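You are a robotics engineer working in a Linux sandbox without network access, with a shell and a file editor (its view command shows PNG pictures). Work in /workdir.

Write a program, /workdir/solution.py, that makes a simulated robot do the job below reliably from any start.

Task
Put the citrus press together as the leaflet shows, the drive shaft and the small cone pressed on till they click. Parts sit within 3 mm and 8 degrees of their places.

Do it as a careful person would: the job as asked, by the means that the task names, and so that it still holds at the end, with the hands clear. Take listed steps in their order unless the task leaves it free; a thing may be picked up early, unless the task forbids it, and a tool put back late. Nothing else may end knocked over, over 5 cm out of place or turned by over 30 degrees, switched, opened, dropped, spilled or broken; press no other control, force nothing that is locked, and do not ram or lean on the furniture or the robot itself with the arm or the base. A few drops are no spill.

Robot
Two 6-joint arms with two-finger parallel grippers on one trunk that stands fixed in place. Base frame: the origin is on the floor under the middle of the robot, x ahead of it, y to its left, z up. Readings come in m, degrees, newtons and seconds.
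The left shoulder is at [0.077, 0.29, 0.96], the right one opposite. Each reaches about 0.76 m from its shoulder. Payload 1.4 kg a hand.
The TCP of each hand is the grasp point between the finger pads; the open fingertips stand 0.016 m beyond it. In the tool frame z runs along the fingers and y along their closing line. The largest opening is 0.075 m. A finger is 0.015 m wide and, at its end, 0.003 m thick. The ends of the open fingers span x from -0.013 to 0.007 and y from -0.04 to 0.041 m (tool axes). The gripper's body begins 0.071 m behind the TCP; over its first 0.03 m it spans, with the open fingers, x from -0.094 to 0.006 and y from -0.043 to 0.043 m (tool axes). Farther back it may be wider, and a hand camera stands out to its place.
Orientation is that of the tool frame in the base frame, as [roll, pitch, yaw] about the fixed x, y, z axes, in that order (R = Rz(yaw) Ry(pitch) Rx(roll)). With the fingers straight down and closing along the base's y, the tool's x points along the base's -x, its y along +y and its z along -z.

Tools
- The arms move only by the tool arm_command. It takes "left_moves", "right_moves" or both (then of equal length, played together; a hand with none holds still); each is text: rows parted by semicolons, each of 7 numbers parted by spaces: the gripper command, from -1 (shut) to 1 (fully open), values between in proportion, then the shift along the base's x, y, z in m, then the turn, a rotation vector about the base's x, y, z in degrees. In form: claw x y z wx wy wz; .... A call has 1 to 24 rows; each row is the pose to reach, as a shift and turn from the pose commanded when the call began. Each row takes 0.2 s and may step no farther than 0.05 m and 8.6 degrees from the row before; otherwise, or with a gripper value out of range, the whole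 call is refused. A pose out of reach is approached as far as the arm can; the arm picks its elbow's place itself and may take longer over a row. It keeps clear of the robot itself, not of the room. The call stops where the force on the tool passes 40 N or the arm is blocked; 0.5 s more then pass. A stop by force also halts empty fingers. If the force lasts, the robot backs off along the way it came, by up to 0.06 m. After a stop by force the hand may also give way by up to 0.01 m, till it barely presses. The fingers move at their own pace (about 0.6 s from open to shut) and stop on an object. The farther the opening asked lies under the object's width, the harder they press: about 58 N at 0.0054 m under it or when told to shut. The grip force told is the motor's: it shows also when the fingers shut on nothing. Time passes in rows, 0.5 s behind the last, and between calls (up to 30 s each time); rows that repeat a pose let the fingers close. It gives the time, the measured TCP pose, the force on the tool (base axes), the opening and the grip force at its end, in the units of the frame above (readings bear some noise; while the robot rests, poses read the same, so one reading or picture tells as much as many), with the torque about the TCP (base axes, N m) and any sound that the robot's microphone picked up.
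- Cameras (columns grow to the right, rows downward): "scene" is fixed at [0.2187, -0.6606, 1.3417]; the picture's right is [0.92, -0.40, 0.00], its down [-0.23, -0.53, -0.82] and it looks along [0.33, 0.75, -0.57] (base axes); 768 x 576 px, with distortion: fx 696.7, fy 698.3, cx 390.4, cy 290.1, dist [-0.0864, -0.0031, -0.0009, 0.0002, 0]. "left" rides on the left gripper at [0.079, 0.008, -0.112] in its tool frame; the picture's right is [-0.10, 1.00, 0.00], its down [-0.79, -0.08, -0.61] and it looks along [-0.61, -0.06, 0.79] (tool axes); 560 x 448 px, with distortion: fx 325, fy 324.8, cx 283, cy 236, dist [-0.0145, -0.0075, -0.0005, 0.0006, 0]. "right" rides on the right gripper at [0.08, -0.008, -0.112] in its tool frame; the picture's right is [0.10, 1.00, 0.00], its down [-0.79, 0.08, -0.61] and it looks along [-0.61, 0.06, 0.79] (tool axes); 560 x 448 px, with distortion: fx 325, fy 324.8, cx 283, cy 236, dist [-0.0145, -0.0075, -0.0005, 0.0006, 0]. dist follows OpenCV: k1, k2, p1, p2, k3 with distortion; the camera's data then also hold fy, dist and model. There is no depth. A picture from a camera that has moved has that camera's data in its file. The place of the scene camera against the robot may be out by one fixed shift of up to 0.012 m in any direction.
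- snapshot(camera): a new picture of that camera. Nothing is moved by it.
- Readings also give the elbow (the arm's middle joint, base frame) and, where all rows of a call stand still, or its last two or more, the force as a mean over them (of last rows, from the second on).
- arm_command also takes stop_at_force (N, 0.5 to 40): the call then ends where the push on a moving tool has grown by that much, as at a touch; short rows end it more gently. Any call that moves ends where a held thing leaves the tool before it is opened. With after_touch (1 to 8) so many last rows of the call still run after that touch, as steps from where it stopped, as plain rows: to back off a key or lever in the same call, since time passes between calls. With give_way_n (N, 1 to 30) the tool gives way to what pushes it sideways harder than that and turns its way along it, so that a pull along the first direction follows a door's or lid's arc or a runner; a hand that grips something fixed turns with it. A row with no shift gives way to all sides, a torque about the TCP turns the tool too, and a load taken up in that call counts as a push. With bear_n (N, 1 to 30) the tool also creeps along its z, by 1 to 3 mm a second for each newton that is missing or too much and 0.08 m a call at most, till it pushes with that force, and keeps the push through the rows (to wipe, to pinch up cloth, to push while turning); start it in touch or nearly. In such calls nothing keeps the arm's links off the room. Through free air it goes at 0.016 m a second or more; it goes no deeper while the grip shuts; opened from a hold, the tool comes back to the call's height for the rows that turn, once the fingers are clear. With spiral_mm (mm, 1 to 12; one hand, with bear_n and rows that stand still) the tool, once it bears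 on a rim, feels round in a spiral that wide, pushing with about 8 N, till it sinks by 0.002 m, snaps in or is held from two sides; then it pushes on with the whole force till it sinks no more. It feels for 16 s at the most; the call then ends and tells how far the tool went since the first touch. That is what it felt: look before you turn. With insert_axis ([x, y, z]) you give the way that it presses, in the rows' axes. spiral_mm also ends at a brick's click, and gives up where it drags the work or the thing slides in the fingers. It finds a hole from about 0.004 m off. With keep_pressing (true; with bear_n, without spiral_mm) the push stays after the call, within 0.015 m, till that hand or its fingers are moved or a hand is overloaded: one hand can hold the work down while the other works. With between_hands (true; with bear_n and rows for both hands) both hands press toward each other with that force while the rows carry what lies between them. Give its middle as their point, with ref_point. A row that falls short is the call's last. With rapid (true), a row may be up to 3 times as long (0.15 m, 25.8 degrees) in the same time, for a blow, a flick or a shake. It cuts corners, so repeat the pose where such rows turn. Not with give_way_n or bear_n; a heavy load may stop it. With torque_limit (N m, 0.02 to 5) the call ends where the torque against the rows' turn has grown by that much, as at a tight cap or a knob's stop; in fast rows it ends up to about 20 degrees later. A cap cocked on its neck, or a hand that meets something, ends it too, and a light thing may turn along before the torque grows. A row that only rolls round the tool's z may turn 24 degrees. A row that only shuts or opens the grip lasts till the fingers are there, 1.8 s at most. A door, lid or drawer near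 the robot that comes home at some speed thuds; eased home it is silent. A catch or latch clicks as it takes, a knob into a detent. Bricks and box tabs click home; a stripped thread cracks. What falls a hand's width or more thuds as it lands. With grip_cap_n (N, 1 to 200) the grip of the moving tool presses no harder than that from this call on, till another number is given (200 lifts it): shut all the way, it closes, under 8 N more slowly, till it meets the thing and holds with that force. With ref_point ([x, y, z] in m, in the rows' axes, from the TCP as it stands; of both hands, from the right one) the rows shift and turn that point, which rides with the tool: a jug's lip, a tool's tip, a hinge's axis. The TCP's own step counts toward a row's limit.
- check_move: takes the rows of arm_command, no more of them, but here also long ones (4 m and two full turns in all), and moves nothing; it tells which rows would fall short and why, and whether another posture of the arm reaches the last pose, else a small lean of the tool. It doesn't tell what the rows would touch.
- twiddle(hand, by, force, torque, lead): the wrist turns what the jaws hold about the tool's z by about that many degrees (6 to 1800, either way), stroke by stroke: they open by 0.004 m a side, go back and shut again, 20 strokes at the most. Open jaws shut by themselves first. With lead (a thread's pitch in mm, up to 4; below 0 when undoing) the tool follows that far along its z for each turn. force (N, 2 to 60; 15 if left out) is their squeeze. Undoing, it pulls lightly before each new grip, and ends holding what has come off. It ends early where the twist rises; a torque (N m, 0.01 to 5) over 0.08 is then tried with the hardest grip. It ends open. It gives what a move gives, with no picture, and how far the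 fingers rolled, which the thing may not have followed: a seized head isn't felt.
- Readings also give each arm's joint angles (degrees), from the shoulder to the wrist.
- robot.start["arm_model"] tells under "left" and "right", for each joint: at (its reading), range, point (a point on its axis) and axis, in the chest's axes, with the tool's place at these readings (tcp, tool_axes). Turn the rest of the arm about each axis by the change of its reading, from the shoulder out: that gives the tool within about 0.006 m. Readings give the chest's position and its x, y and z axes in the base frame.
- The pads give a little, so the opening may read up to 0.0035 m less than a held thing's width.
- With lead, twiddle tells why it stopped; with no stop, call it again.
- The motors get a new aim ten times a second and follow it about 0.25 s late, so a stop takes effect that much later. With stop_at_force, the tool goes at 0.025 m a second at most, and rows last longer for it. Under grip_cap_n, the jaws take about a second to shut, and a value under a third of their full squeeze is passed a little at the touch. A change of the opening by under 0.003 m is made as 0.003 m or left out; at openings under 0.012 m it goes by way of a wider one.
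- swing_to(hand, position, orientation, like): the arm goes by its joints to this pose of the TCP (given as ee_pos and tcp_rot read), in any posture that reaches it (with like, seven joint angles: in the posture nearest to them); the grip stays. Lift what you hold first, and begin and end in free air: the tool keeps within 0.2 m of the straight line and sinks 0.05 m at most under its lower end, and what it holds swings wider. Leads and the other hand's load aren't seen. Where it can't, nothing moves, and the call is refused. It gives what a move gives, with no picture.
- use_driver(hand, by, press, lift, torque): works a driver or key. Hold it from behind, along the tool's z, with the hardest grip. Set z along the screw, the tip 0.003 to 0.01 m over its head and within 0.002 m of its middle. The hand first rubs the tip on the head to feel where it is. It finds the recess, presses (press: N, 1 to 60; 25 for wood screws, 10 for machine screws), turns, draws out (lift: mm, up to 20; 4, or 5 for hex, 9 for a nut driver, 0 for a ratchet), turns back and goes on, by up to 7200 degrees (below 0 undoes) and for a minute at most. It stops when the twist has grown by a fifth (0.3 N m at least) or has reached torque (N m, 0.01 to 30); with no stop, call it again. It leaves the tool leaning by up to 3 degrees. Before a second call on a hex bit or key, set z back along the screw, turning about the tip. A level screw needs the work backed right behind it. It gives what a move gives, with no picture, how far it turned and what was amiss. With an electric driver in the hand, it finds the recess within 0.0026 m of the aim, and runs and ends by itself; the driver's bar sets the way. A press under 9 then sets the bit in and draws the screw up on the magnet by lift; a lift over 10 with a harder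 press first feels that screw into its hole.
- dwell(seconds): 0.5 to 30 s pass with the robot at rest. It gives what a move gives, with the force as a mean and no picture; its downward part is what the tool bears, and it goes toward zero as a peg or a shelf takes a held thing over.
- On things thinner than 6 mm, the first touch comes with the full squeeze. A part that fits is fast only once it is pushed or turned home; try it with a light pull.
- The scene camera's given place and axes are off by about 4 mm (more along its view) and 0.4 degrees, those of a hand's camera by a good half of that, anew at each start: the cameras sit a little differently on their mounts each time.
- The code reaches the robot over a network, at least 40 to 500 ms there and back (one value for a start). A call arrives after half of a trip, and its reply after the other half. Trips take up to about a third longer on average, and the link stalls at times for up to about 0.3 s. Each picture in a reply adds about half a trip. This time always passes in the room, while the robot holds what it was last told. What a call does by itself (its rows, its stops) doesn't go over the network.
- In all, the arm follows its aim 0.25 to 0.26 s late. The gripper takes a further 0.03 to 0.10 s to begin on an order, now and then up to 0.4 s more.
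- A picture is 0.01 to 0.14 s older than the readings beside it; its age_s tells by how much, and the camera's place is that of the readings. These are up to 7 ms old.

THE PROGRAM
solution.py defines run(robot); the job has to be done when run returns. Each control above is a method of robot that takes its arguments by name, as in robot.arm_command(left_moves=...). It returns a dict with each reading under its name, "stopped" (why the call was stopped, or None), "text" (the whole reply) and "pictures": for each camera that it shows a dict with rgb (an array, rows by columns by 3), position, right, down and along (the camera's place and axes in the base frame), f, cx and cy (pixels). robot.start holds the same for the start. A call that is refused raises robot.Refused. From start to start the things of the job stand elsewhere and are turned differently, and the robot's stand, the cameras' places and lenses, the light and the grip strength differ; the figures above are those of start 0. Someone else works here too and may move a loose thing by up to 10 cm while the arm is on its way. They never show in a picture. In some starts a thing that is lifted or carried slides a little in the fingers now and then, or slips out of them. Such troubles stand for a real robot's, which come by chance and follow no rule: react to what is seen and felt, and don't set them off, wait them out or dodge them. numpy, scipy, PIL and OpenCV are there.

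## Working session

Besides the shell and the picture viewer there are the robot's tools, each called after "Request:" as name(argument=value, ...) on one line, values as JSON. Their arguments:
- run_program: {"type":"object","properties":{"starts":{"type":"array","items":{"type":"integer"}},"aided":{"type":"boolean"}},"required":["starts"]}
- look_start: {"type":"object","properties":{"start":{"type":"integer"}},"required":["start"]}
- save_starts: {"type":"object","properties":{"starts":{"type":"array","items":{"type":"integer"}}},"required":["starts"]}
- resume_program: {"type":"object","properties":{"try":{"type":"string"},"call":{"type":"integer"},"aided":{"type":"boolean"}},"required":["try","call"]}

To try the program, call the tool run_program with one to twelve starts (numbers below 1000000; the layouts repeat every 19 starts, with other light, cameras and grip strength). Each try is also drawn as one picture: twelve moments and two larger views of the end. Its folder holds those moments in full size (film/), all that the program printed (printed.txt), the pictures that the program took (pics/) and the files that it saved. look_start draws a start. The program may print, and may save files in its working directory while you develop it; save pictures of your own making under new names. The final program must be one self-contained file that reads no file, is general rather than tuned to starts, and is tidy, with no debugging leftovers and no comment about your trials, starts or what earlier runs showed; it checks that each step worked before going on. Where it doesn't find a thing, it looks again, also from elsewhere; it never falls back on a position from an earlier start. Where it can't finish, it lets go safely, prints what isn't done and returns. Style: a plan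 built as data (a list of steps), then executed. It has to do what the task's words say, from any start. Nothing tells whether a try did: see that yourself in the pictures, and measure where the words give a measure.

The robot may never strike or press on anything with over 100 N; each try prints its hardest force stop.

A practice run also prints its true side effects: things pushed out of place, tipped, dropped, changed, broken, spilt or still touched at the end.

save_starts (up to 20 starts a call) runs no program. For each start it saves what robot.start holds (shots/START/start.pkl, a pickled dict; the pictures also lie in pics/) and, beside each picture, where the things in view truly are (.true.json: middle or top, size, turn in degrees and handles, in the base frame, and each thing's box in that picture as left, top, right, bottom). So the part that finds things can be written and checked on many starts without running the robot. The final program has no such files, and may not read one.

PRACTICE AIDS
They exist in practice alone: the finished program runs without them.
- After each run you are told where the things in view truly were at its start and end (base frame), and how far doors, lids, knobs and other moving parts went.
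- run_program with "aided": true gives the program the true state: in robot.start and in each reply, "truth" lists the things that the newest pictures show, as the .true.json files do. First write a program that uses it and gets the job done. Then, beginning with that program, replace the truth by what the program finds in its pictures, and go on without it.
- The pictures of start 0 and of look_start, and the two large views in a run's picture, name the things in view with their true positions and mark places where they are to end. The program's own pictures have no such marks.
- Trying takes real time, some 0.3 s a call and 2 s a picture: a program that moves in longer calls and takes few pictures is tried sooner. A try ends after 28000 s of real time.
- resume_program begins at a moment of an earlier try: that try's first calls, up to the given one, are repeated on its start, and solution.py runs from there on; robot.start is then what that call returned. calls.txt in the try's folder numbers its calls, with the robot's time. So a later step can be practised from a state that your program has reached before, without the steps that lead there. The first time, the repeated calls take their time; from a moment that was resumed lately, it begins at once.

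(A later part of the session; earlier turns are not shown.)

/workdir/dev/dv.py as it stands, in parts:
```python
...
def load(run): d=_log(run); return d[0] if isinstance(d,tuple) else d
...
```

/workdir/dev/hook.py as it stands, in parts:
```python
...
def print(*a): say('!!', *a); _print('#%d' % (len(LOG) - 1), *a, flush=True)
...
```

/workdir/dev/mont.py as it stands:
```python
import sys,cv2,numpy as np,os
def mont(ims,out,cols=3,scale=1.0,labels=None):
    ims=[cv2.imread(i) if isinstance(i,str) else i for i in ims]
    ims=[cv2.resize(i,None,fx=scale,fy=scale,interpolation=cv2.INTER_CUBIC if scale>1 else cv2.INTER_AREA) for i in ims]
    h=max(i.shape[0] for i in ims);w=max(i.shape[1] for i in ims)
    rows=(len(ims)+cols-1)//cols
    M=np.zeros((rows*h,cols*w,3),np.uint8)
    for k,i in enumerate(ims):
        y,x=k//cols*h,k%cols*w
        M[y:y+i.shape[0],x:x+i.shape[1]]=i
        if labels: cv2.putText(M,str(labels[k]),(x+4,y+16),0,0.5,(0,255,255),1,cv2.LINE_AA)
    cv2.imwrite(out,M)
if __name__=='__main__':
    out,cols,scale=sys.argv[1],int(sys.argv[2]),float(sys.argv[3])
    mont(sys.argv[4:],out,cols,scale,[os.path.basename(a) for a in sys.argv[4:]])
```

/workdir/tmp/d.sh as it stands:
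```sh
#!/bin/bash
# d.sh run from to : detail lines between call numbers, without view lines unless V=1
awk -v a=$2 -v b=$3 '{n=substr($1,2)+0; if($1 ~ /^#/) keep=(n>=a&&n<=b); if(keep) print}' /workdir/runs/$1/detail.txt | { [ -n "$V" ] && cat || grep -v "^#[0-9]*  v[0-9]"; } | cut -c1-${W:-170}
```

```bash
cd /workdir; cat dev/src/10_math.py dev/src/30_belief.py
```

```text
"""Puts the citrus press together as its leaflet shows.

The arms' readings are too coarse for the fits, so the program keeps a Kalman
filter of the arms' errors and the parts' poses, and feeds it by fitting edge
models of the parts to the pictures. PLAN lists the assembly steps; each one is
picked, set in its place and then checked by eye.
"""
import copy
import re
from collections import Counter
from contextlib import suppress
from dataclasses import dataclass, replace
from functools import cached_property
from itertools import product

import cv2
import numpy as np
from scipy.spatial import ConvexHull
from scipy.spatial.transform import Rotation

MM = 0.001
DEG = np.pi / 180
X, Y, Z = np.eye(3)
TABLE = 0.74


class Trouble(Exception):
    """Something went otherwise than planned; the step is taken up again from what is seen then."""


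# ---------------------------------------------------------------- poses

def pose(position=(0, 0, 0), rotvec=(0, 0, 0)):
    T = np.eye(4)
    T[:3, :3] = cv2.Rodrigues(np.array(rotvec, float))[0]
    T[:3, 3] = position
    return T


def turn(axis, degrees):
    return pose(rotvec=axis * degrees * DEG)


def rotvec(T):
    return Rotation.from_matrix(T[:3, :3]).as_rotvec()


def offset(T):
    """The shift and the rotation vector of a pose, as six numbers."""
    return np.r_[T[:3, 3], rotvec(T)]


def inverse(T):
    return np.linalg.inv(T)


def gap(start, end):
    """The shift and the turn from one pose to another, in the room's axes."""
    return np.r_[end[:3, 3] - start[:3, 3], rotvec(end @ inverse(start))]


def moved(T, step):
    return pose(T[:3, 3] + step[:3], step[3:]) @ pose(rotvec=rotvec(T))


def raised(T, height):
    return pose(height * Z) @ T


def carry(T, points):
    return points @ T[:3, :3].T + T[:3, 3]


def adjoint(T):
    """Takes a small shift and turn from the frame T to the frame that T is given in."""
    A = np.zeros((6, 6))
    A[:3, :3] = A[3:, 3:] = T[:3, :3]
    A[:3, 3:] = np.cross(T[:3, 3], T[:3, :3].T).T
    return A


def heading(T):
    return np.arctan2(T[1, 0] - T[0, 1], T[0, 0] + T[1, 1]) / DEG


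def upright(T):
    return pose(T[:3, 3], heading(T) * DEG * Z)


def tilt(T):
    return np.arccos(np.clip(T[2, 2], -1, 1)) / DEG


def wrap(degrees, period=360):
    return (degrees + period / 2) % period - period / 2


def variance(side, height, lean, spin):
    """Covariance of a pose from standard deviations in mm and degrees."""
    return np.diag(np.square([side * MM, side * MM, height * MM, lean * DEG, lean * DEG, spin * DEG]))


# ---------------------------------------------------------------- arm kinematics

SIDE = {'left': 1, 'right': -1}
OTHER = {'left': 'right', 'right': 'left'}
JOINT_LOW = np.array([-148, -88, 16, -88, 2, -118.0])
JOINT_HIGH = np.array([173, 118, 175, 88, 178, 118.0])
UPPER_ARM, FOREARM, WRIST = np.array([0, 0, 0.264]), np.array([0.245, 0, 0.06]), np.array([0, 0, -0.074])
FLANGE_TO_TCP = pose((-0.044, 0, -0.1663)) @ turn(Y, 180)
FULL_OPENING = 0.075
STIFFNESS = np.array([80, 80, 80, 10, 10, 10]) * DEG       # N m for each degree that a joint trails its command


def shoulder(hand):
    return np.array([0.06, 0.3 * SIDE[hand], 0.96])


def joint_axes(hand):
    return -SIDE[hand] * Z, Y, Y, Y, SIDE[hand] * X, SIDE[hand] * Z


def link_poses(hand, joints):
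    """The frames of the six joints and of the TCP."""
    links = shoulder(hand), 0.02 * X, UPPER_ARM, FOREARM, WRIST, (0, 0, 0)
    frames = [np.eye(4)]
    for link, axis, angle in zip(links, joint_axes(hand), joints - np.array([0, 0, 90, 90, 90, 0])):
        frames.append(frames[-1] @ pose(link, axis * angle * DEG))
    return frames[1:] + [frames[-1] @ FLANGE_TO_TCP]


def joint_twists(hand, links):
    """For each joint, the shift and turn that it gives the tool, in the room's frame."""
    axes = np.array([T[:3, :3] @ axis for T, axis in zip(links, joint_axes(hand))])
    return np.c_[np.cross([T[:3, 3] for T in links[:6]], axes), axes]


def between(hand, start, goal, stride):
    """Joint angles from start to goal, so close that the TCP steps no farther than stride and 6 degrees."""
    path = [link_poses(hand, joints)[-1] for joints in np.linspace(start, goal, 7)]
    steps = np.array([gap(a, b) for a, b in zip(path, path[1:])]).reshape(-1, 2, 3)
    count = 6 * (np.linalg.norm(steps, axis=2) / (stride, 6 * DEG)).max()
    return np.linspace(start, goal, int(count) + 2)[1:]


def joints_for(hand, tcp):
    """Joint angles for a TCP pose; out of reach, the elbow's angle falls below its range."""
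    flange = tcp @ inverse(FLANGE_TO_TCP)
    wrist = flange[:3, 3] - shoulder(hand)
    swing = np.arctan2(wrist[1], wrist[0]) / DEG
    G = turn(Z, -swing) @ flange
    pitch, roll, spin = np.arctan2(G[0, 2], G[2, 2]), -np.arcsin(G[1, 2]), np.arctan2(G[1, 0], G[1, 1])
    out = np.hypot(wrist[0], wrist[1]) - 0.02 - WRIST[2] * np.sin(pitch)
    up = wrist[2] - WRIST[2] * np.cos(pitch)
    upper, fore = UPPER_ARM[2], np.linalg.norm(FOREARM)
    bend = np.arccos(np.clip((out ** 2 + up ** 2 - upper ** 2 - fore ** 2) / (2 * upper * fore), -1, 1))
    lift = np.arctan2(out, up) - np.arctan2(fore * np.sin(bend), upper + fore * np.cos(bend))
    elbow = bend + np.arctan2(FOREARM[2], FOREARM[0])
    side = SIDE[hand]
    return np.array([-side * swing * DEG, lift, elbow, pitch + np.pi - lift - elbow,
                     np.pi / 2 + side * roll, side * spin]) / DEG


def joint_room(joints):
    """Degrees left to the nearest joint limit; an arm close to stretched counts as close to one."""
    room = np.minimum(joints - JOINT_LOW, JOINT_HIGH - joints)
    room[2] *= 0.4
    return room.min()


def hand_pose(position, yaw, lean):
    """Fingers down, closing across the direction yaw and leaning forward along it."""
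    return pose(position, Z * yaw * DEG) @ turn(Y, 180 - lean)


def bearing(hand, point):
    return np.arctan2(point[1] - shoulder(hand)[1], point[0] - shoulder(hand)[0]) / DEG


# ---------------------------------------------------------------- what is known, and how well

JOINT_ERRORS = np.array([0.8, 1.2, 1.2, 2.5, 2.5, 2.5, 0.08]) * DEG
SWING_PLAY = 0.21 * DEG
PINCH = pose((0.002, 0, 0.01))
SAG = variance(2.5, 2.5, 0.5, 0.5)


class Belief:
    """An iterated Kalman filter over a tree of frames.

    Each frame has a pose in its parent's frame and six error terms. The root of an arm has seven
    instead: the offsets of its joints and the play of the first one.
    """

    def __init__(self):
        self.parent, self.local, self.slot = {}, {}, {}
        self.joints, self.slack, self.opening = {}, {}, {}
        self.cov = np.zeros((0, 0))

    def copy(self):
        twin = copy.copy(self)
        twin.__dict__ = {key: value.copy() for key, value in self.__dict__.items()}
        return twin

    def put(self, name, parent, local, cov):
        """Adds a frame, or starts it afresh."""
        if name not in self.slot:
            self.slot[name] = slice(len(self.cov), len(self.cov) + len(cov))
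            self.cov = np.pad(self.cov, (0, len(cov)))
        slot = self.slot[name]
        self.parent[name], self.local[name] = parent, local
        self.cov[slot] = self.cov[:, slot] = 0
        self.cov[slot, slot] = cov

    def forget(self, name):
        self.parent.pop(name, None)

    def knows(self, name):
        return name in self.parent and (self.parent[name] is None or self.knows(self.parent[name]))

    def loosen(self, name, cov):
        self.cov[self.slot[name], self.slot[name]] += cov

    def add_arm(self, hand, tcp, opening):
        self.put(hand + ' arm', None, np.r_[np.zeros(6), SWING_PLAY], np.diag(JOINT_ERRORS ** 2))
        self.put(hand, hand + ' arm', np.eye(4), SAG)
        self.joints[hand], self.slack[hand], self.opening[hand] = joints_for(hand, tcp), 0.0, opening

    def follow(self, hand, tcp, opening):
        """Takes in new readings. The part of the error that depends on the posture fades with the motion."""
        joints = joints_for(hand, tcp)
        step = joints - self.joints[hand]
        self.opening[hand] = opening
        if np.abs(step).max() < 0.02:
            return
        slack = np.clip(self.slack[hand] - step[0] / 0.3, -0.5, 0.5)
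        kept = np.exp(-0.5 * step @ step / 50 ** 2)
        slot = self.slot[hand]
        self.cov[slot] *= kept
        self.cov[:, slot] *= kept
        self.loosen(hand, SAG * (1 - kept ** 2) + variance(0.25 + 0.4 * abs(slack - self.slack[hand]), 0.25, 0.06, 0.1))
        rest = offset(self.local[hand]) * kept
        self.local[hand], self.joints[hand], self.slack[hand] = pose(rest[:3], rest[3:]), joints, slack

    def joint_errors(self, hand):
        errors = self.local[hand + ' arm'] / DEG
        return errors[:6] + np.eye(6)[0] * errors[6] * self.slack[hand]

    def reading_for(self, hand, tcp):
        """The joint readings at which the TCP truly has this pose."""
        return joints_for(hand, tcp @ inverse(self.local[hand])) - self.joint_errors(hand)

    def tcp_at(self, hand, joints):
        return link_poses(hand, joints + self.joint_errors(hand))[-1] @ self.local[hand]

    def linearised(self, name):
        """A frame's pose in the room and how each error term moves it."""
        slope = np.zeros((6, len(self.cov)))
        if name is None:
            return np.eye(4), slope
        if name.endswith(' arm'):
            hand = name.split()[0]
            links = link_poses(hand, self.joints[hand] + self.joint_errors(hand))
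            twists = joint_twists(hand, links)
            slope[:, self.slot[name]] = np.r_[twists, twists[:1] * self.slack[hand]].T
            return links[-1], slope
        T, slope = self.linearised(self.parent[name])
        T = T @ self.local[name]
        slope[:, self.slot[name]] += adjoint(T)
        return T, slope

    def relative(self, name, frame):
        """The pose of name in frame, and how the error terms move it in its own axes."""
        (T, slope), (origin, origin_slope) = self.linearised(name), self.linearised(frame)
        return inverse(origin) @ T, adjoint(inverse(T)) @ (slope - origin_slope)

    def where(self, name, frame=None):
        if frame:
            return inverse(self.where(frame)) @ self.where(name)
        if name in SIDE:
            return self.tcp_at(name, self.joints[name])
        if name and name not in self.parent:
            raise Trouble(f'the {name} is not where it was')
        return self.where(self.parent[name]) @ self.local[name] if name else np.eye(4)

    def doubt(self, name, frame):
        slope = self.relative(name, frame)[1]
        return slope @ self.cov @ slope.T

    def attach(self, name, parent):
        """Lets a frame ride with another parent from now on."""
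        local, slope = self.relative(name, parent)
        change = np.eye(len(self.cov))
        change[self.slot[name]] = slope
        self.parent[name], self.local[name], self.cov = parent, local, change @ self.cov @ change.T

    def respin(self, name, degrees):
        """Turns a frame about its own axis."""
        change = np.eye(len(self.cov))
        change[self.slot[name], self.slot[name]] = adjoint(turn(Z, -degrees))
        self.local[name], self.cov = self.local[name] @ turn(Z, degrees), change @ self.cov @ change.T

    def grip(self, name, hand):
        """Lets a thing ride with the hand, whose fingers have centred it between them."""
        self.attach(name, hand)
        local = self.local[name] = self.local[name].copy()
        pinch = local[:3, 3] + local[:3, 2] * (inverse(local) @ PINCH)[2, 3]
        local[1, 3] -= pinch[1]
        self.loosen(name, variance(0.3, 0.3, 0.7, 1.5))

    def sliding(self, name, shift, pivot):
        """The doubt that comes of a held thing's sliding, mostly downward, and pivoting between the pads."""
        change = adjoint(inverse(self.local[name]) @ PINCH)
        spread = np.diag(np.square([0.3 * shift * MM, 0.3 * MM, 0.3 * shift * MM, 0.2 * DEG, pivot * DEG, 0.2 * DEG]))
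        down = self.where(self.parent[name])[2, :3] * (1, 0, 1) * shift * MM
        spread[:3, :3] += np.outer(down, down)
        return change @ spread @ change.T

    def shifted(self, errors):
        twin = self.copy()
        for name in self.parent:
            e = errors[self.slot[name]]
            twin.local[name] = self.local[name] + e if len(e) == 7 else self.local[name] @ pose(e[:3], e[3:])
        return twin

    def told(self, name, frame, at, info, pull=np.zeros(6), noise=np.zeros((6, 6)), rounds=3):
        """The belief after a measurement of name in frame, given in information form round the pose at.

        Also gives the squared Mahalanobis length of the change.
        """
        errors, result = np.zeros(len(self.cov)), self
        for _ in range(rounds):
            T, slope = result.relative(name, frame)
            cross = self.cov @ slope.T
            blend = np.linalg.inv(np.eye(6) + info @ (slope @ cross + noise))
            force = blend @ (pull - info @ (offset(inverse(at) @ T) - slope @ errors))
            errors = cross @ force
            result = self.shifted(errors)
        cov = self.cov - cross @ blend @ info @ cross.T
        result.cov = (cov + cov.T) / 2
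        return result, force @ slope @ errors

    def things(self):
        return [name for name in SHAPES if self.knows(name)]

    def bodies(self):
        """Every shape that can hide or be hit, as (owner, shape, pose)."""
        found = [(name, SHAPES[name], self.where(name)) for name in self.things()] + [('stand', STAND, np.eye(4))]
        for hand, joints in self.joints.items():
            found += [(hand, shape, T) for shape, T in arm_bodies(hand, joints, self.where(hand), self.opening[hand])]
        return found
```

```bash
cd /workdir; cat dev/src/40_vision.py
```

```text
# ---------------------------------------------------------------- pictures

# Log ratios red/green and green/blue with their spreads, then the range of log brightness against the table's.
COLOURS = {
    'wood': (0.21, 0.29, 0.07, 0.09, -9, 9),
    'red': (1.0, 0.13, 0.3, 0.22, -9, 9),
    'orange': (0.55, 0.62, 0.17, 0.22, -9, 9),
    'yellow': (0.2, 1.3, 0.14, 0.4, -9, 9),
    'green': (-0.36, 0.8, 0.22, 0.35, -9, 9),
    'white': (0.01, 0.03, 0.07, 0.09, 0.1, 9),
    'glass': (0.05, 0.08, 0.07, 0.09, -0.6, 0.45),
    'dark': (0.07, 0.08, 0.14, 0.16, -9, -0.35),
}
# Level slices through each thing that show its colour: colour, inner and outer radius, height.
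SLICES = {
    'base': [('white', 8, 45, 51)],
    'shaft holder': [('white', 15, 25, 5)],
    'drive shaft': [('dark', 0, 6, 30), ('dark', 0, 6, 55), ('dark', 0, 4, 78)],
    'seal ring': [('red', 10.5, 14, 8)],
    'jug': [('glass', 0, 44, 20)],
    'strainer': [('green', 40, 49, 12), ('green', 12, 40, 4)],
    'wiper': [('orange', 7, 11, 24)],
    'small cone': [('green', 0, 18, 12)],
    'large cone': [('yellow', 0, 25, 12)],
    'dust cover': [('glass', 0, 44, 40), ('white', 0, 8, 88)],
    'yoghurt dome': [('glass', 0, 85, 25), ('white', 0, 9, 80)],
}
# Things that aren't round: the turn after which they look the same, and coloured spots that tell their heading.
HEADINGS = {
    'base': (360, None, None),
    'drive shaft': (90, 'dark', arc(7, 90.6, 45, 315, 4)),
    'jug': (360, 'green', np.array([(x, y, 42.3) for x in (54, 61, 68) for y in (-4.5, 0, 4.5)])),
    'wiper': (90, 'orange', np.r_[arc(20, 24.4, 0, 270, 4), arc(25, 24.4, 0, 270, 4), arc(34, 15.4, 0, 270, 4)]),
}
# How much of its outline a thing usually shows where it is.
SHARPNESS = {'base': .7, 'strainer': .68, 'large cone': .7, 'seal ring': .66, 'small cone': .66, 'wiper': .54,
             'shaft holder': .68, 'drive shaft': .6, 'jug': .42, 'dust cover': .48, 'yoghurt dome': .42,
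             'left': .8, 'right': .8}
LOOKALIKE = {'jug': 'dust cover', 'dust cover': 'jug'}
TRACKED, FOUND = 0.6, 0.75
HEADING_STEP = 5
ROUND_RING = 29.7 * MM      # the opening under which the fingers squash the ring
CELL = 2 * MM
GRID = np.stack(np.meshgrid(np.arange(0.1, 0.8, CELL), np.arange(-0.42, 0.42, CELL), [TABLE], indexing='ij'), -1)[:, :, 0]
FIT_NOISE = variance(0.12, 0.12, 0.12, 0.3)
LYING_LOOSE = variance(7, 0.2, 0.1, 8)


@dataclass
class Outline:
    """The visible edge points of a thing in a picture."""
    pixels: np.ndarray
    normals: np.ndarray
    weights: np.ndarray
    on_line: np.ndarray
    flow: np.ndarray        # how each pixel moves with the thing's pose

    def slopes(self):
        return np.einsum('ni,nij->nj', self.normals, self.flow)


class View:
    """One picture, and the ways to find and measure things in it."""

    def __init__(self, camera, picture):
        self.camera, self.lens, self.data = camera, camera + ' lens', picture
        rgb = picture['rgb'].astype(np.float32)
        self.image = cv2.GaussianBlur(rgb, (0, 0), 0.6)
        soft = cv2.GaussianBlur(rgb, (0, 0), 1.0)
        self.gx, self.gy = cv2.Sobel(soft, -1, 1, 0, scale=0.125), cv2.Sobel(soft, -1, 0, 1, scale=0.125)
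        logs = np.log(self.image + 8)
        self.tone = np.dstack([logs[..., 0] - logs[..., 1], logs[..., 1] - logs[..., 2], logs.mean(2)])
        wood = self.likeness(self.tone, 'wood') > 0.7
        self.tone[..., 2] -= np.median(self.tone[..., 2][wood]) if wood.sum() > 2000 else 4.8

    @staticmethod
    def likeness(tone, colour):
        a, b, spread_a, spread_b, darkest, brightest = COLOURS[colour]
        gap = ((tone[..., 0] - a) / spread_a) ** 2 + ((tone[..., 1] - b) / spread_b) ** 2
        gap += ((tone[..., 2] - tone[..., 2].clip(darkest, brightest)) / 0.12) ** 2
        return 1 / (1 + (gap / 2) ** 2)

    def pixel(self, points):
        depth = np.maximum(points[..., 2], 1e-3)
        x, y = points[..., 0] / depth, points[..., 1] / depth
        k1, k2, p1, p2 = self.data['dist'][:4]
        r2 = np.minimum(x * x + y * y, 2)
        gain = 1 + k1 * r2 + k2 * r2 * r2
        return np.stack([self.data['f'] * (x * gain + 2 * p1 * x * y + p2 * (r2 + 2 * x * x)) + self.data['cx'],
                         self.data['fy'] * (y * gain + p1 * (r2 + 2 * y * y) + 2 * p2 * x * y) + self.data['cy']], -1)

    @staticmethod
    def sample(image, pixels):
        at = pixels.reshape(len(pixels), -1, 2).astype(np.float32)
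        values = cv2.remap(image, at[..., 0], at[..., 1], cv2.INTER_CUBIC, borderMode=cv2.BORDER_REPLICATE)
        return values.reshape(*pixels.shape[:-1], -1)

    def framed(self, pixels):
        return ((pixels > 3) & (pixels < np.array(self.image.shape[1::-1]) - 4)).all(-1)

    def visible(self, belief, name, points, through_itself=False):
        """Which points of a thing are in the picture with nothing known before them."""
        lens, T = belief.where(self.lens), belief.where(name)
        points = carry(T, points)
        seen = self.framed(self.pixel(carry(inverse(lens), points)))
        for owner, shape, frame in belief.bodies():
            own_camera = owner == self.camera and shape is CAMERA
            if seen.any() and not own_camera and not (through_itself and owner == name):
                into = inverse(frame)
                seen[seen] = ~shape.hides(carry(into, points[seen]), carry(into, lens[:3, 3]))
        return seen

    def outline(self, belief, name):
        T = belief.where(name, self.lens)
        spacing = 4 * np.linalg.norm(T[:3, 3]) / self.data['f']
        if name in SIDE:
            both = [FINGERS[side].edges(Z, spacing) for side in FINGERS]
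            points, along, weights, on_line = (np.concatenate(pair) for pair in zip(*both))
            points[:, 1] += np.repeat(list(FINGERS), len(points) // 2) * belief.opening[name] / 2
        else:
            points, along, weights, on_line = SHAPES[name].edges(inverse(T)[:3, 3], spacing)
        seen = self.visible(belief, name, points, through_itself=name in SIDE)
        if seen.sum() < 12:
            return None
        points, along = points[seen], along[seen]
        if squashed(belief, name):
            across = belief.local[name][1, :3]
            squash = max(0, 1 - belief.opening[belief.parent[name]] / ROUND_RING)
            points = points - squash * np.outer(points @ across, across)
        pixels = self.pixel(carry(T, points))
        flow = np.stack([(self.pixel(carry(T, points + 1e-5 * e)) - pixels) * 1e5 for e in (X, Y, Z)], 2)
        tangents = np.einsum('nij,nj->ni', flow, along)
        normals = tangents[:, ::-1] * (-1, 1) / (np.linalg.norm(tangents, axis=1)[:, None] + 1e-9)
        return Outline(pixels, normals, weights[seen], on_line[seen],
                       np.concatenate([flow, np.cross(points[:, None], flow)], 2))

    def match(self, outline, window):
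        """For each edge point, how far along its normal the picture's edge lies, and how surely."""
        steps = np.arange(-np.ceil(2.5 * window) - 1.5, np.ceil(2.5 * window) + 1.6, 0.5)
        across = outline.pixels[:, None] + steps[:, None] * outline.normals[:, None]
        tangents = outline.normals[:, None, ::-1] * (1, -1)
        profile = sum(self.sample(self.image, across + k * tangents) for k in (-1, 0, 1)) / 3
        rise = np.linalg.norm(profile[:, 2:] - profile[:, :-2], axis=2)
        a, b, c = rise[:, :-2], rise[:, 1:-1], rise[:, 2:]
        peak = (b > a) & (b >= c)
        places = steps[2:-2] + peak * 0.25 * (a - c) / np.minimum(a - 2 * b + c, -1e-3)
        strength = peak * b * b / (b * b + 36) * np.sqrt(b / (rise.max(1, keepdims=True) + 1e-6))
        strength *= np.exp(-0.5 * (places / window) ** 2)
        total = strength.sum(1)
        return (strength * places).sum(1) / (total + 1e-9), total / (total + 0.15)

    def edginess(self, pixels, normals, reach=0):
        """How clearly the picture has an edge across each normal, for every shift up to reach pixels."""
        steps = np.arange(-reach, reach + 1)
        u, v = np.rint(pixels).astype(int).T
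        rows = (v[:, None, None] + steps[:, None]).clip(0, self.image.shape[0] - 1)
        columns = (u[:, None, None] + steps).clip(0, self.image.shape[1] - 1)
        gx, gy, (nx, ny) = self.gx[rows, columns], self.gy[rows, columns], normals.T.astype(np.float32)[..., None, None, None]
        across, along = ((gx * nx + gy * ny) ** 2).sum(3), ((gx * ny - gy * nx) ** 2).sum(3)
        return across / (across + 4 * along + 16)

    def colour_share(self, belief, name, colour, points, through_itself=True):
        """How much the visible ones of these points have the colour, and how many are visible."""
        points = points[self.visible(belief, name, points, through_itself)]
        if not len(points):
            return 0.0, 0
        tone = self.sample(self.tone, self.pixel(carry(belief.where(name, self.lens), points)))
        return self.likeness(tone, colour).mean(), len(points)

    def told(self, belief, guess, name, outline, gaps, sureness, window):
        """The belief after measuring the gaps between the picture's edges and the outline of the guess."""
        weights = outline.weights * sureness
        weights = weights / (1 + weights.sum() / 50) / (0.55 * window) ** 2
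        slopes, noise = outline.slopes(), FIT_NOISE
        if squashed(belief, name):      # its size then tells little of its distance
            sight = np.r_[belief.where(self.lens, name)[:3, 3], 0, 0, 0]
            noise = noise + np.outer(0.05 * sight, 0.05 * sight)
        return belief.told(name, self.lens, guess.where(name, self.lens), slopes.T @ (slopes * weights[:, None]),
                           slopes.T @ (weights * gaps), noise, rounds=2)

    def refine(self, belief, guess, name, windows):
        """Pulls the outline onto the picture's edges. Gives the new belief and the quality of the fit."""
        for window in windows:
            outline = self.outline(guess, name)
            if outline is None:
                return belief, 0.0
            gaps, sureness = self.match(outline, window)
            guess, surprise = self.told(belief, guess, name, outline, gaps, sureness, window)
        fitting = self.edginess(outline.pixels, outline.normals)[:, 0, 0] * np.exp(-0.5 * (gaps / 0.7) ** 2)
        share = fitting @ outline.weights / (outline.weights.sum() + 2)
        return guess, share / SHARPNESS[name] / (1 + (surprise / 40) ** 2)

    def fit(self, belief, name):
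        """Seeks a thing as far round its believed place as the doubt allows. Gives the belief and the quality."""
        outline = self.outline(belief, name)
        if outline is None:
            return belief, None
        doubt = belief.doubt(name, self.lens)
        flow = outline.flow.mean(0)
        spread = flow @ doubt @ flow.T + np.eye(2)
        slopes = outline.slopes() - outline.normals @ flow
        warps = np.einsum('ni,ij,nj->n', slopes, doubt, slopes)
        warp = np.sqrt(max(warps[group].mean() for group in (outline.on_line, ~outline.on_line) if group.any()))
        windows = [w for w in (4, 3, 2.2, 1.6) if w < 1.5 * warp] + [1.5, 1.2, 0.9, 0.7, 0.7]
        reach = int(min(3 * np.sqrt(spread.diagonal().max()), 60))
        if reach < 5:
            return self.refine(belief, belief, name, windows)
        some = slice(None, None, 1 + len(outline.pixels) // 120)
        score = np.average(self.edginess(outline.pixels[some], outline.normals[some], reach), 0, outline.weights[some])
        score = cv2.GaussianBlur(score, (0, 0), np.clip(warp / 2, 0.3, 2))
        shifts = np.dstack(np.meshgrid(*[np.arange(-reach, reach + 1)] * 2))
        score /= 1 + (np.einsum('rci,ij,rcj->rc', shifts, np.linalg.inv(spread), shifts) / 16) ** 2
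        results = []
        for row, column in peaks(score, 3, 3, 0.75):
            gaps = outline.normals @ shifts[row, column]
            guess = self.told(belief, belief, name, outline, gaps, 1.0, 2 + 3 * warp)[0]
            results.append(self.refine(belief, guess, name, windows))
        return max(results, key=lambda result: result[1], default=(belief, 0.0))

    def colour_fit(self, belief, name):
        """How far a thing has its own colours, with the table's round it, from 0 to 1."""
        shares = [self.colour_share(belief, name, colour, slice_points(*disc)) for colour, *disc in SLICES[name]]
        own = np.mean([share for share, count in shares if count] or [1.0])
        around = arc(SHAPES[name].radius / MM + 7, 0, 0, 350, 36) * MM
        wood, count = self.colour_share(belief, name, 'wood', around, through_itself=False)
        return min(1, own / 0.6) * (1 if belief.parent[name] or count < 6 else min(1, wood / 0.35))

    def shown(self, belief, name):
        """The share of a thing that is in the picture with nothing else before it."""
        return self.visible(belief, name, SHAPES[name].corners, through_itself=True).mean()

    def bare(self, belief, name):
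        """How much bare table shows where a thing should be."""
        wood, count = self.colour_share(belief, name, 'wood', slice_points(*SLICES[name][0][1:]))
        return wood * min(1, count / 16)

    def socket_heading(self, belief, name):
        """The heading of the dark square in a thing's underside, from its fourth moment; None if there is none."""
        spots = np.add.outer(*np.outer((1, 1j), np.arange(-11, 11.1, 0.25)))
        points = np.dstack([spots.real, spots.imag, np.zeros(spots.shape)]) * MM
        green = self.sample(self.image, self.pixel(carry(belief.where(name, self.lens), points)))[..., 1]
        dark = ((np.percentile(green, 60) - green) / (np.percentile(green, 60) - green.min() + 1) * 1.4 - 0.2).clip(0, 1)
        area = dark.sum() / 16
        moment = (dark * (spots - np.average(spots, weights=dark + 1e-9)) ** 4).sum() / 16
        return np.angle(-moment) / 4 / DEG if 60 < area < 160 and abs(moment) > area ** 3 / 150 else None

    def label_votes(self, belief):
        """For each heading of the base, how much darker than the rest of the wall its label's place then is."""
        back = turn(Z, -heading(belief.where('base')))
        rows = [carry(back, arc(55.6, height, 0, 360, 360 // HEADING_STEP + 1)[:-1]) * MM for height in (11, 20, 26, 36)]
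        pixels = self.pixel(carry(belief.where('base', self.lens), np.array(rows)))
        seen = np.all([self.visible(belief, 'base', row) for row in rows], axis=0)
        seen &= np.linalg.norm(pixels[0] - pixels[3], axis=1) > 6
        light = self.sample(self.tone, pixels)[..., 2]
        dark = seen * ((light[[0, 3]].min(0) - light[1:3].mean(0)) / 0.1 - 1).clip(-1, 1)
        return 2 * sum(np.roll(dark, behind // HEADING_STEP) for behind in range(60, 121, HEADING_STEP))

    def heading_votes(self, belief, name):
        """For each heading of the thing in the room, how much the picture of it and its riders speaks for it."""
        angles = np.arange(0, HEADINGS[name][0], HEADING_STEP) - heading(belief.where(name))
        guess, votes = belief.copy(), self.label_votes(belief) if name == 'base' else np.zeros(len(angles))
        for member, (period, colour, spots) in HEADINGS.items():
            if name in (member, belief.parent.get(member)):
                for k, angle in enumerate(angles[:period // HEADING_STEP]):
                    guess.local[name] = belief.local[name] @ turn(Z, angle)
                    outline = self.outline(guess, member)
                    if outline and outline.on_line.any():
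                        edges = self.edginess(outline.pixels[outline.on_line], outline.normals[outline.on_line]) - 0.3
                        share, count = self.colour_share(guess, member, colour, spots * MM, False) if colour else (0, 0)
                        marks = (share - 0.4) * count / len(spots) * len(edges) / 2 if count else 0
                        votes[k::period // HEADING_STEP] += edges.sum() + marks
        return votes

    def candidates(self, belief, name, level):
        """Places on the table over which, at a level, the picture shows the thing's colours and circles."""
        into = inverse(belief.where(self.lens))

        def plan_view(image, height):
            pixels = self.pixel(carry(into, GRID + (level + height) * Z))
            return self.sample(image, pixels) * self.framed(pixels)[..., None].astype(np.float32)

        shape = SHAPES[name]
        steps = np.arange(-int(shape.radius / CELL) - 2, int(shape.radius / CELL) + 3) * CELL
        dx, dy = np.meshgrid(steps, steps, indexing='ij')
        radius, angle = np.hypot(dx, dy), np.arctan2(dy, dx)
        colour_score = circle_score = 0
        for colour, inner, outer, height in SLICES[name]:
            disc = (radius >= inner * MM) & (radius <= outer * MM)
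            colour_score += cv2.filter2D(self.likeness(plan_view(self.tone, height * MM), colour), -1, disc / disc.sum())
        for (r, z), weight in zip(shape.profile, shape.circle_weight):
            if weight:
                above = plan_view(self.image, z)
                gx, gy = cv2.Sobel(above, -1, 0, 1, scale=0.125), cv2.Sobel(above, -1, 1, 0, scale=0.125)
                norm = (gx * gx + gy * gy).sum(2) + 16
                ring = np.exp(-0.5 * ((radius - r) / CELL) ** 2)
                ring *= weight / shape.circle_weight.sum() / ring.sum()
                circle_score += cv2.filter2D((gx * gx - gy * gy).sum(2) / norm, -1, ring * np.cos(2 * angle))
                circle_score += cv2.filter2D(2 * (gx * gy).sum(2) / norm, -1, ring * np.sin(2 * angle))
        score = colour_score / len(SLICES[name]) * (circle_score + 0.1)
        for other in belief.things():
            if other != name and belief.parent[other] is None:
                apart = np.linalg.norm(GRID[..., :2] - belief.where(other)[:2, 3], axis=2)
                score[apart < SHAPES[other].radius + shape.radius - 12 * MM] = 0
        return [GRID[spot] for spot in peaks(score, 4, 4, 0.4) if score[spot] > 0.03]

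    def try_at(self, belief, name, parent, local, cov):
        """Fits a thing that may be near the given pose. Gives the belief and the quality."""
        trial, mark = belief.copy(), landmark(belief, name)
        trial.put(name, parent, local, cov)
        fitted, quality = self.fit(trial, mark)
        if quality and name in HEADINGS:
            spin = self.heading_votes(fitted, name).argmax() * HEADING_STEP - heading(trial.where(name))
            trial.put(name, parent, local @ turn(Z, spin), cov)
            fitted, quality = self.fit(trial, mark)
        return fitted, quality and quality * self.colour_fit(fitted, mark) * min(1, self.shown(fitted, mark) / 0.55)

    def find(self, belief, name):
        """Seeks a thing anywhere on the table. Gives the belief and the quality."""
        mark = landmark(belief, name)
        places = self.candidates(belief, mark, 0 if mark == name else belief.local[mark][2, 3])
        results = [self.try_at(belief, name, None, pose(place), LYING_LOOSE) for place in places]
        fitted, quality = max(results, key=lambda result: result[1] or 0, default=(belief, 0.0))
        if quality and name in LOOKALIKE and not belief.knows(LOOKALIKE[name]):
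            quality *= quality > (self.try_at(belief, LOOKALIKE[name], None, fitted.where(name), LYING_LOOSE)[1] or 0)
        return fitted, quality


def landmark(belief, name):
    """What a thing is best known by: the strainer covers the base once it is on."""
    return 'strainer' if belief.parent.get('strainer') == name else name


def squashed(belief, name):
    return name == 'seal ring' and belief.parent[name] in SIDE


def slice_points(inner, outer, height):
    return MM * np.vstack([arc(r, height, 0, 330, 12) for r in np.linspace(inner, outer, 3)])


def peaks(score, count, apart, share):
    """The highest local maxima of a map that reach a share of its top, as (row, column)."""
    score = score.astype(np.float32)
    tops = (score >= cv2.dilate(score, np.ones((2 * apart + 1,) * 2))) & (score > share * score.max())
    return sorted(zip(*np.nonzero(tops)), key=lambda spot: -score[spot])[:count]


def read_pose(reading, hand):
    return pose(reading[hand + '_ee_pos'], Rotation.from_euler('xyz', reading[hand + '_tcp_rot'], degrees=True).as_rotvec())


def first_belief(start):
    belief = Belief()
    for camera, picture in start['pictures'].items():
        axes = np.array([picture['right'], picture['down'], picture['along']]).T
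        lens = pose(picture['position'], Rotation.from_matrix(axes).as_rotvec())
        if camera in SIDE:
            tcp = read_pose(start, camera)
            belief.add_arm(camera, tcp, start[camera + '_grip_width'])
            belief.put(camera + ' lens', camera, inverse(tcp) @ lens, variance(2.2, 2.2, 0.2, 0.2))
        else:
            belief.put(camera + ' lens', None, lens, variance(7, 8, 0.4, 0.4))
    return belief
```

```bash
cd /workdir; V=1 W=250 tmp/d.sh 018_start71 445 480; cd dev; python - <<'E'
from dv import *
L=load('018_start71')
for i in range(458,470):
    n,kw,o=L[i]
    print(i,n,o.get('right_ee_pos'),o.get('right_grip_width'),o.get('right_gripper_force'),o.get('right_wrist_force'),o.get('stopped'))
E
cd ..; python -m pyflakes dev/sol.py 2>&1 | head; for n in $(grep -oE "^(def|class) [a-zA-Z_]+|^    def [a-zA-Z_]+|^[A-Z_]+ =" dev/sol.py | awk '{print ($1=="def"||$1=="class")?$2:$1}' | sort -u); do c=$(grep -cw "$n" dev/sol.py); [ $c -lt 2 ] && echo "unused: $n"; done
```

```text
#445  v53 l strs 0.99(0.5) wipw 1.08(0.6) covd 1.11(0.5) basb 0.77(0.5) shad 0.95(0.5) jugj 1.17(0.5)
#445 DONE wipw in base: [  0.2   0.2 100.5] tilt 0.2 head 89.8 t 604 real 1057
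#445 PICK small cone left cost 1.6 yaw -59 lean 22 stop None
#448  v54 l basb 0.92(3.4) cons 0.11(3.7) covd 0.92(3.7) conl 0.99(4.0) strs 0.75(3.0) rins 0.40(3.2) wipw 1.27(3.0) jugj 0.96(3.2) shad 0.92(3.2)
#448   refit small cone 0.02
#448   search l small cone (None, array([249.9, 113.4, 740.1]))
#448 !! small cone: it is not where it was
#451 PICK small cone right cost 2.2 yaw 74 lean 29 stop None
#456  v55 r basb 0.95(2.6) hols 1.06(2.0) cons 0.09(1.9) strs 0.64(2.2) domy 0.94(3.1) jugj 0.69(2.4)
#456   refit small cone 0.92
#460  v56 r cons 0.72(2.0) hols 1.01(1.9) basb 0.83(1.9) domy 0.77(2.3)
#465 !! small cone: the fingers missed it
#468 PICK small cone right cost 4.0 yaw 89 lean 29 stop None
#470  v57 r hols 1.13(1.0) cons 0.88(0.7) domy 0.67(1.8) basb 0.96(1.0)
#473  v58 r cons 0.79(1.3) hols 0.98(1.2) domy 0.71(1.3)
#479  v59 r cons 0.85(1.3) domy 0.71(1.2) hols 0.90(1.1)
#479    in hand [ 7.2  0.2 21.6] lean 28.6 w 40.6 f 54.0
458 arm_command [0.2367, 0.1249, 0.7733] 0.0574 0.0 [-0.5, -2.6, 2.2] None
459 arm_command [0.2348, 0.1217, 0.7716] 0.0574 0.0 [0.9, 0.5, -0.7] None
460 snapshot None None None None None
461 arm_command [0.2329, 0.1232, 0.7669] 0.0574 0.0 [-0.1, -0.6, 0.7] None
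462 arm_command [0.2324, 0.1219, 0.7628] 0.0574 0.1 [-0.8, -1.1, 0.1] None
463 arm_command [0.2341, 0.1245, 0.7643] 0.0574 0.1 [0.7, 2.7, -1.5] None
464 arm_command [0.2336, 0.1237, 0.7631] 0.0574 0.0 [1.3, 0.8, 0.2] None
465 arm_command [0.2332, 0.1226, 0.7623] 0.0458 54.2 [-0.8, -0.3, 1.3] None
466 arm_command [0.234, 0.1246, 0.7674] 0.0403 51.6 [-0.5, -0.4, 1.0] None
467 arm_command [0.2332, 0.124, 0.7663] 0.057 0.1 [-0.3, -0.5, 0.5] None
468 arm_command [0.2332, 0.1228, 0.8285] 0.057 0.1 [-0.3, -0.8, -1.5] None
469 arm_command [0.2349, 0.1245, 0.8241] 0.057 0.1 [-0.5, -0.7, 0.6] None
python3.13: No module named pyflakes
unused: bearing
```

```bash
cd /workdir/dev; python - <<'E'
from dv import *
for run,a,b in (('015_start22',316,324),('018_start75',116,124),('016_start35',80,88),('016_start36',64,73)):
    L=load(run); print(run)
    for i in range(a,b):
        n,kw,o=L[i]
        if n!='arm_command': print(i,n); continue
        h='left' if 'left_moves' in kw else 'right'
        print(i,h,len(kw[h+'_moves'].split(';')),o[h+'_ee_pos'],o[h+'_grip_width'],o[h+'_gripper_force'],o.get('heard'),(o.get('stopped') or '')[:60])
E
grep -n "dust cover" ../runs/017_start22/printed.txt | head
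```

```text
015_start22
316 right 3 [0.4441, -0.1644, 0.8568] 0.0366 0.0 None 
317 right 3 [0.4449, -0.1644, 0.8395] 0.0366 0.1 None 
318 snapshot
319 right 2 [0.4448, -0.165, 0.831] 0.0366 0.1 None 
320 right 6 [0.4448, -0.1648, 0.8306] 0.0202 50.7 None 
321 right 6 [0.443, -0.1658, 0.8695] 0.0 39.7 None stopped in row 5 (right hand): the held thing left the tool;
322 right 2 [0.4416, -0.166, 0.8687] 0.0 39.4 None 
323 right 5 [0.4416, -0.166, 0.9056] 0.0 39.4 None 
018_start75
116 left 4 [0.4712, 0.0692, 0.7916] 0.0518 0.1 None 
117 snapshot
118 left 2 [0.4718, 0.0682, 0.7856] 0.0518 0.0 None 
119 left 6 [0.4716, 0.0682, 0.7855] 0.0365 58.7 None 
120 left 6 [0.4709, 0.0695, 0.8216] 0.0 45.0 None stopped in row 5 (left hand): the held thing left the tool; 
121 left 2 [0.4701, 0.0695, 0.8214] 0.0 45.1 None 
122 left 5 [0.4699, 0.0696, 0.8594] 0.0 44.5 None 
123 snapshot
016_start35
80 right 2 [0.5147, 0.037, 0.9015] 0.0285 1.0 None 
81 right 2 [0.515, 0.0373, 0.899] 0.0282 0.1 None 
82 right 2 [0.5148, 0.0375, 0.8987] 0.0282 0.0 None 
83 right 2 [0.5132, 0.0368, 0.8942] 0.0282 0.1 None 
84 right 3 [0.5144, 0.0359, 0.8877] 0.0282 0.0 None 
85 right 2 [0.5137, 0.0362, 0.8812] 0.0282 0.1 None 
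86 snapshot
87 right 2 [0.5134, 0.0365, 0.8819] 0.0282 0.0 None 
016_start36
64 right 3 [0.4982, -0.0641, 0.7662] 0.045 0.0 None 
65 snapshot
66 right 2 [0.4956, -0.0649, 0.7558] 0.045 0.1 None 
67 right 2 [0.4959, -0.063, 0.7559] 0.045 0.2 None 
68 right 2 [0.4963, -0.063, 0.7561] 0.045 0.1 None 
69 right 6 [0.4963, -0.063, 0.7554] 0.0285 0.6 None 
70 right 6 [0.4946, -0.0627, 0.7971] 0.0275 0.0 None 
71 snapshot
72 right 2 [0.4939, -0.0635, 0.7978] 0.0275 0.0 None 
```

```bash
cd /workdir; V=1 W=200 tmp/d.sh 018_start64 40 112 | grep -v "thread"; cat tmp/rv.py
```

```text
#40   press 16 F [-1.14, 0.34, 14.63] moved [-0.9  1.9 -2.5  0.7  0.2 -0. ]
#41 l {} F [-1.2, 0.8, 19.2] w 0.0168 58.1 ['heard: snap']
#41   press 21 F [-1.11, 0.56, 19.64] moved [-1.6  3.  -4.1  0.9  0.4 -0. ]
#42   home [ 0.8 -0.   0.3]
#45  v10 l strs 1.09(0.9) basb 1.16(1.1) covd 1.04(1.0) shad 1.13(1.0) conl 0.91(1.2)
#45 DONE shad in base: [ 0.3  0.1 49.5] tilt 0.1 head -179.8 t 94 real 196
#45 PICK seal ring left cost 6.4 yaw -149 lean 50 stop None
#48  v11 l rins 0.96(6.3) conl 0.90(6.2) cons 0.80(6.0) covd 0.74(5.3)
#53  v12 l conl 0.92(2.2) cons 0.97(2.0) covd 0.73(2.3)
#60  v13 l conl 0.93(0.5) rins 0.76(1.5) cons 0.86(0.9) covd 1.02(0.6)
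#60    in hand [ 8.7 -0.1 16. ] lean 49.8 w 27.3 f 2.0
#64  v14 l strs 1.15(4.2) rins 0.55(0.0) basb 1.18(3.9) shad 0.92(3.7) covd 0.93(4.5)
#64   refit seal ring 0.73
#64    in hand [11.4  0.1 18.7] lean 51.9 w 27.1 f 1.4
#67  v15 l strs 1.16(0.3) rins 0.75(0.4) basb 1.16(0.3) shad 0.86(0.2) covd 1.09(0.3)
#67    in hand [11.2  0.1 18.4] lean 51.2 w 27.1 f 1.2
#69  v16 r basb 1.04(3.9) wipw 0.89(3.7) hols 1.10(3.6) shad 1.01(3.5) jugj 0.75(3.9) rins 0.88(4.2) domy 1.02(3.6)
#88  v17 l strs 1.12(0.9) basb 1.19(0.8) shad 0.97(0.8) rins 0.72(0.8) covd 0.91(0.7)
#88    in hand [10.8  0.2 19.1] lean 50.4 w 28.1 f 7.8
#90  v18 r basb 1.04(0.8) wipw 0.90(0.6) hols 1.08(0.4) shad 0.97(0.7) rins 0.74(0.9) jugj 0.65(0.9) domy 1.10(1.0)
#105   WIGGLE [-0.8  1.7 -2.2  0.7  0.3  0.6]
#110  v19 l strs 1.13(0.3) basb 1.22(0.3) shad 0.97(0.2) rins 0.44(0.0) covd 1.02(0.2)
#110   refit seal ring 0.53
#110    in hand [10.6  0.2 19.6] lean 49.1 w 28.1 f 7.3
#111  v20 r basb 1.04(0.4) wipw 0.91(0.4) hols 1.11(0.4) shad 0.96(0.4) jugj 0.67(0.5) rins 0.72(1.6) domy 1.09(0.5)
#111 !! seal ring: it has turned between the fingers
"""rv.py part cols size run:from:to[:r]... crops round the believed part (before-belief if unknown after)"""
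import sys; sys.path.insert(0,'/workdir/dev')
from dv import *
N=[n for n in ORDER if short(n)==sys.argv[1]][0]; ims=[]; lab=[]
for a in sys.argv[4:]:
    run,lo,hi,*m=a.split(':'); V=views(run); m=m[0] if m else 'o'
    for k,(i,c,d,x,y) in enumerate(V):
        b=y if y.knows(N) else x
        if int(lo)<=i<=int(hi) and b.knows(N):
            for mode in m: ims.append(draw(View(c,d),b,['-'] if mode=='r' else None,around=N,size=int(sys.argv[3]),zoom=int(sys.argv[3])/ (3.3*SHAPES[N].size*d['f']/np.linalg.norm(b.where(N,c+' lens')[:3,3])))); lab.append('%s #%d %s'%(run[-2:],i,c[0]))
mont(ims,'/workdir/tmp/a.png',int(sys.argv[2]),1,lab)
```

```bash
cd /workdir/dev; python ../tmp/rv.py rins 4 330 018_start64:53:53:ro 018_start64:60:64:ro 018_start64:88:90:ro 018_start64:111:111:ro
```

```text
(no output)
```

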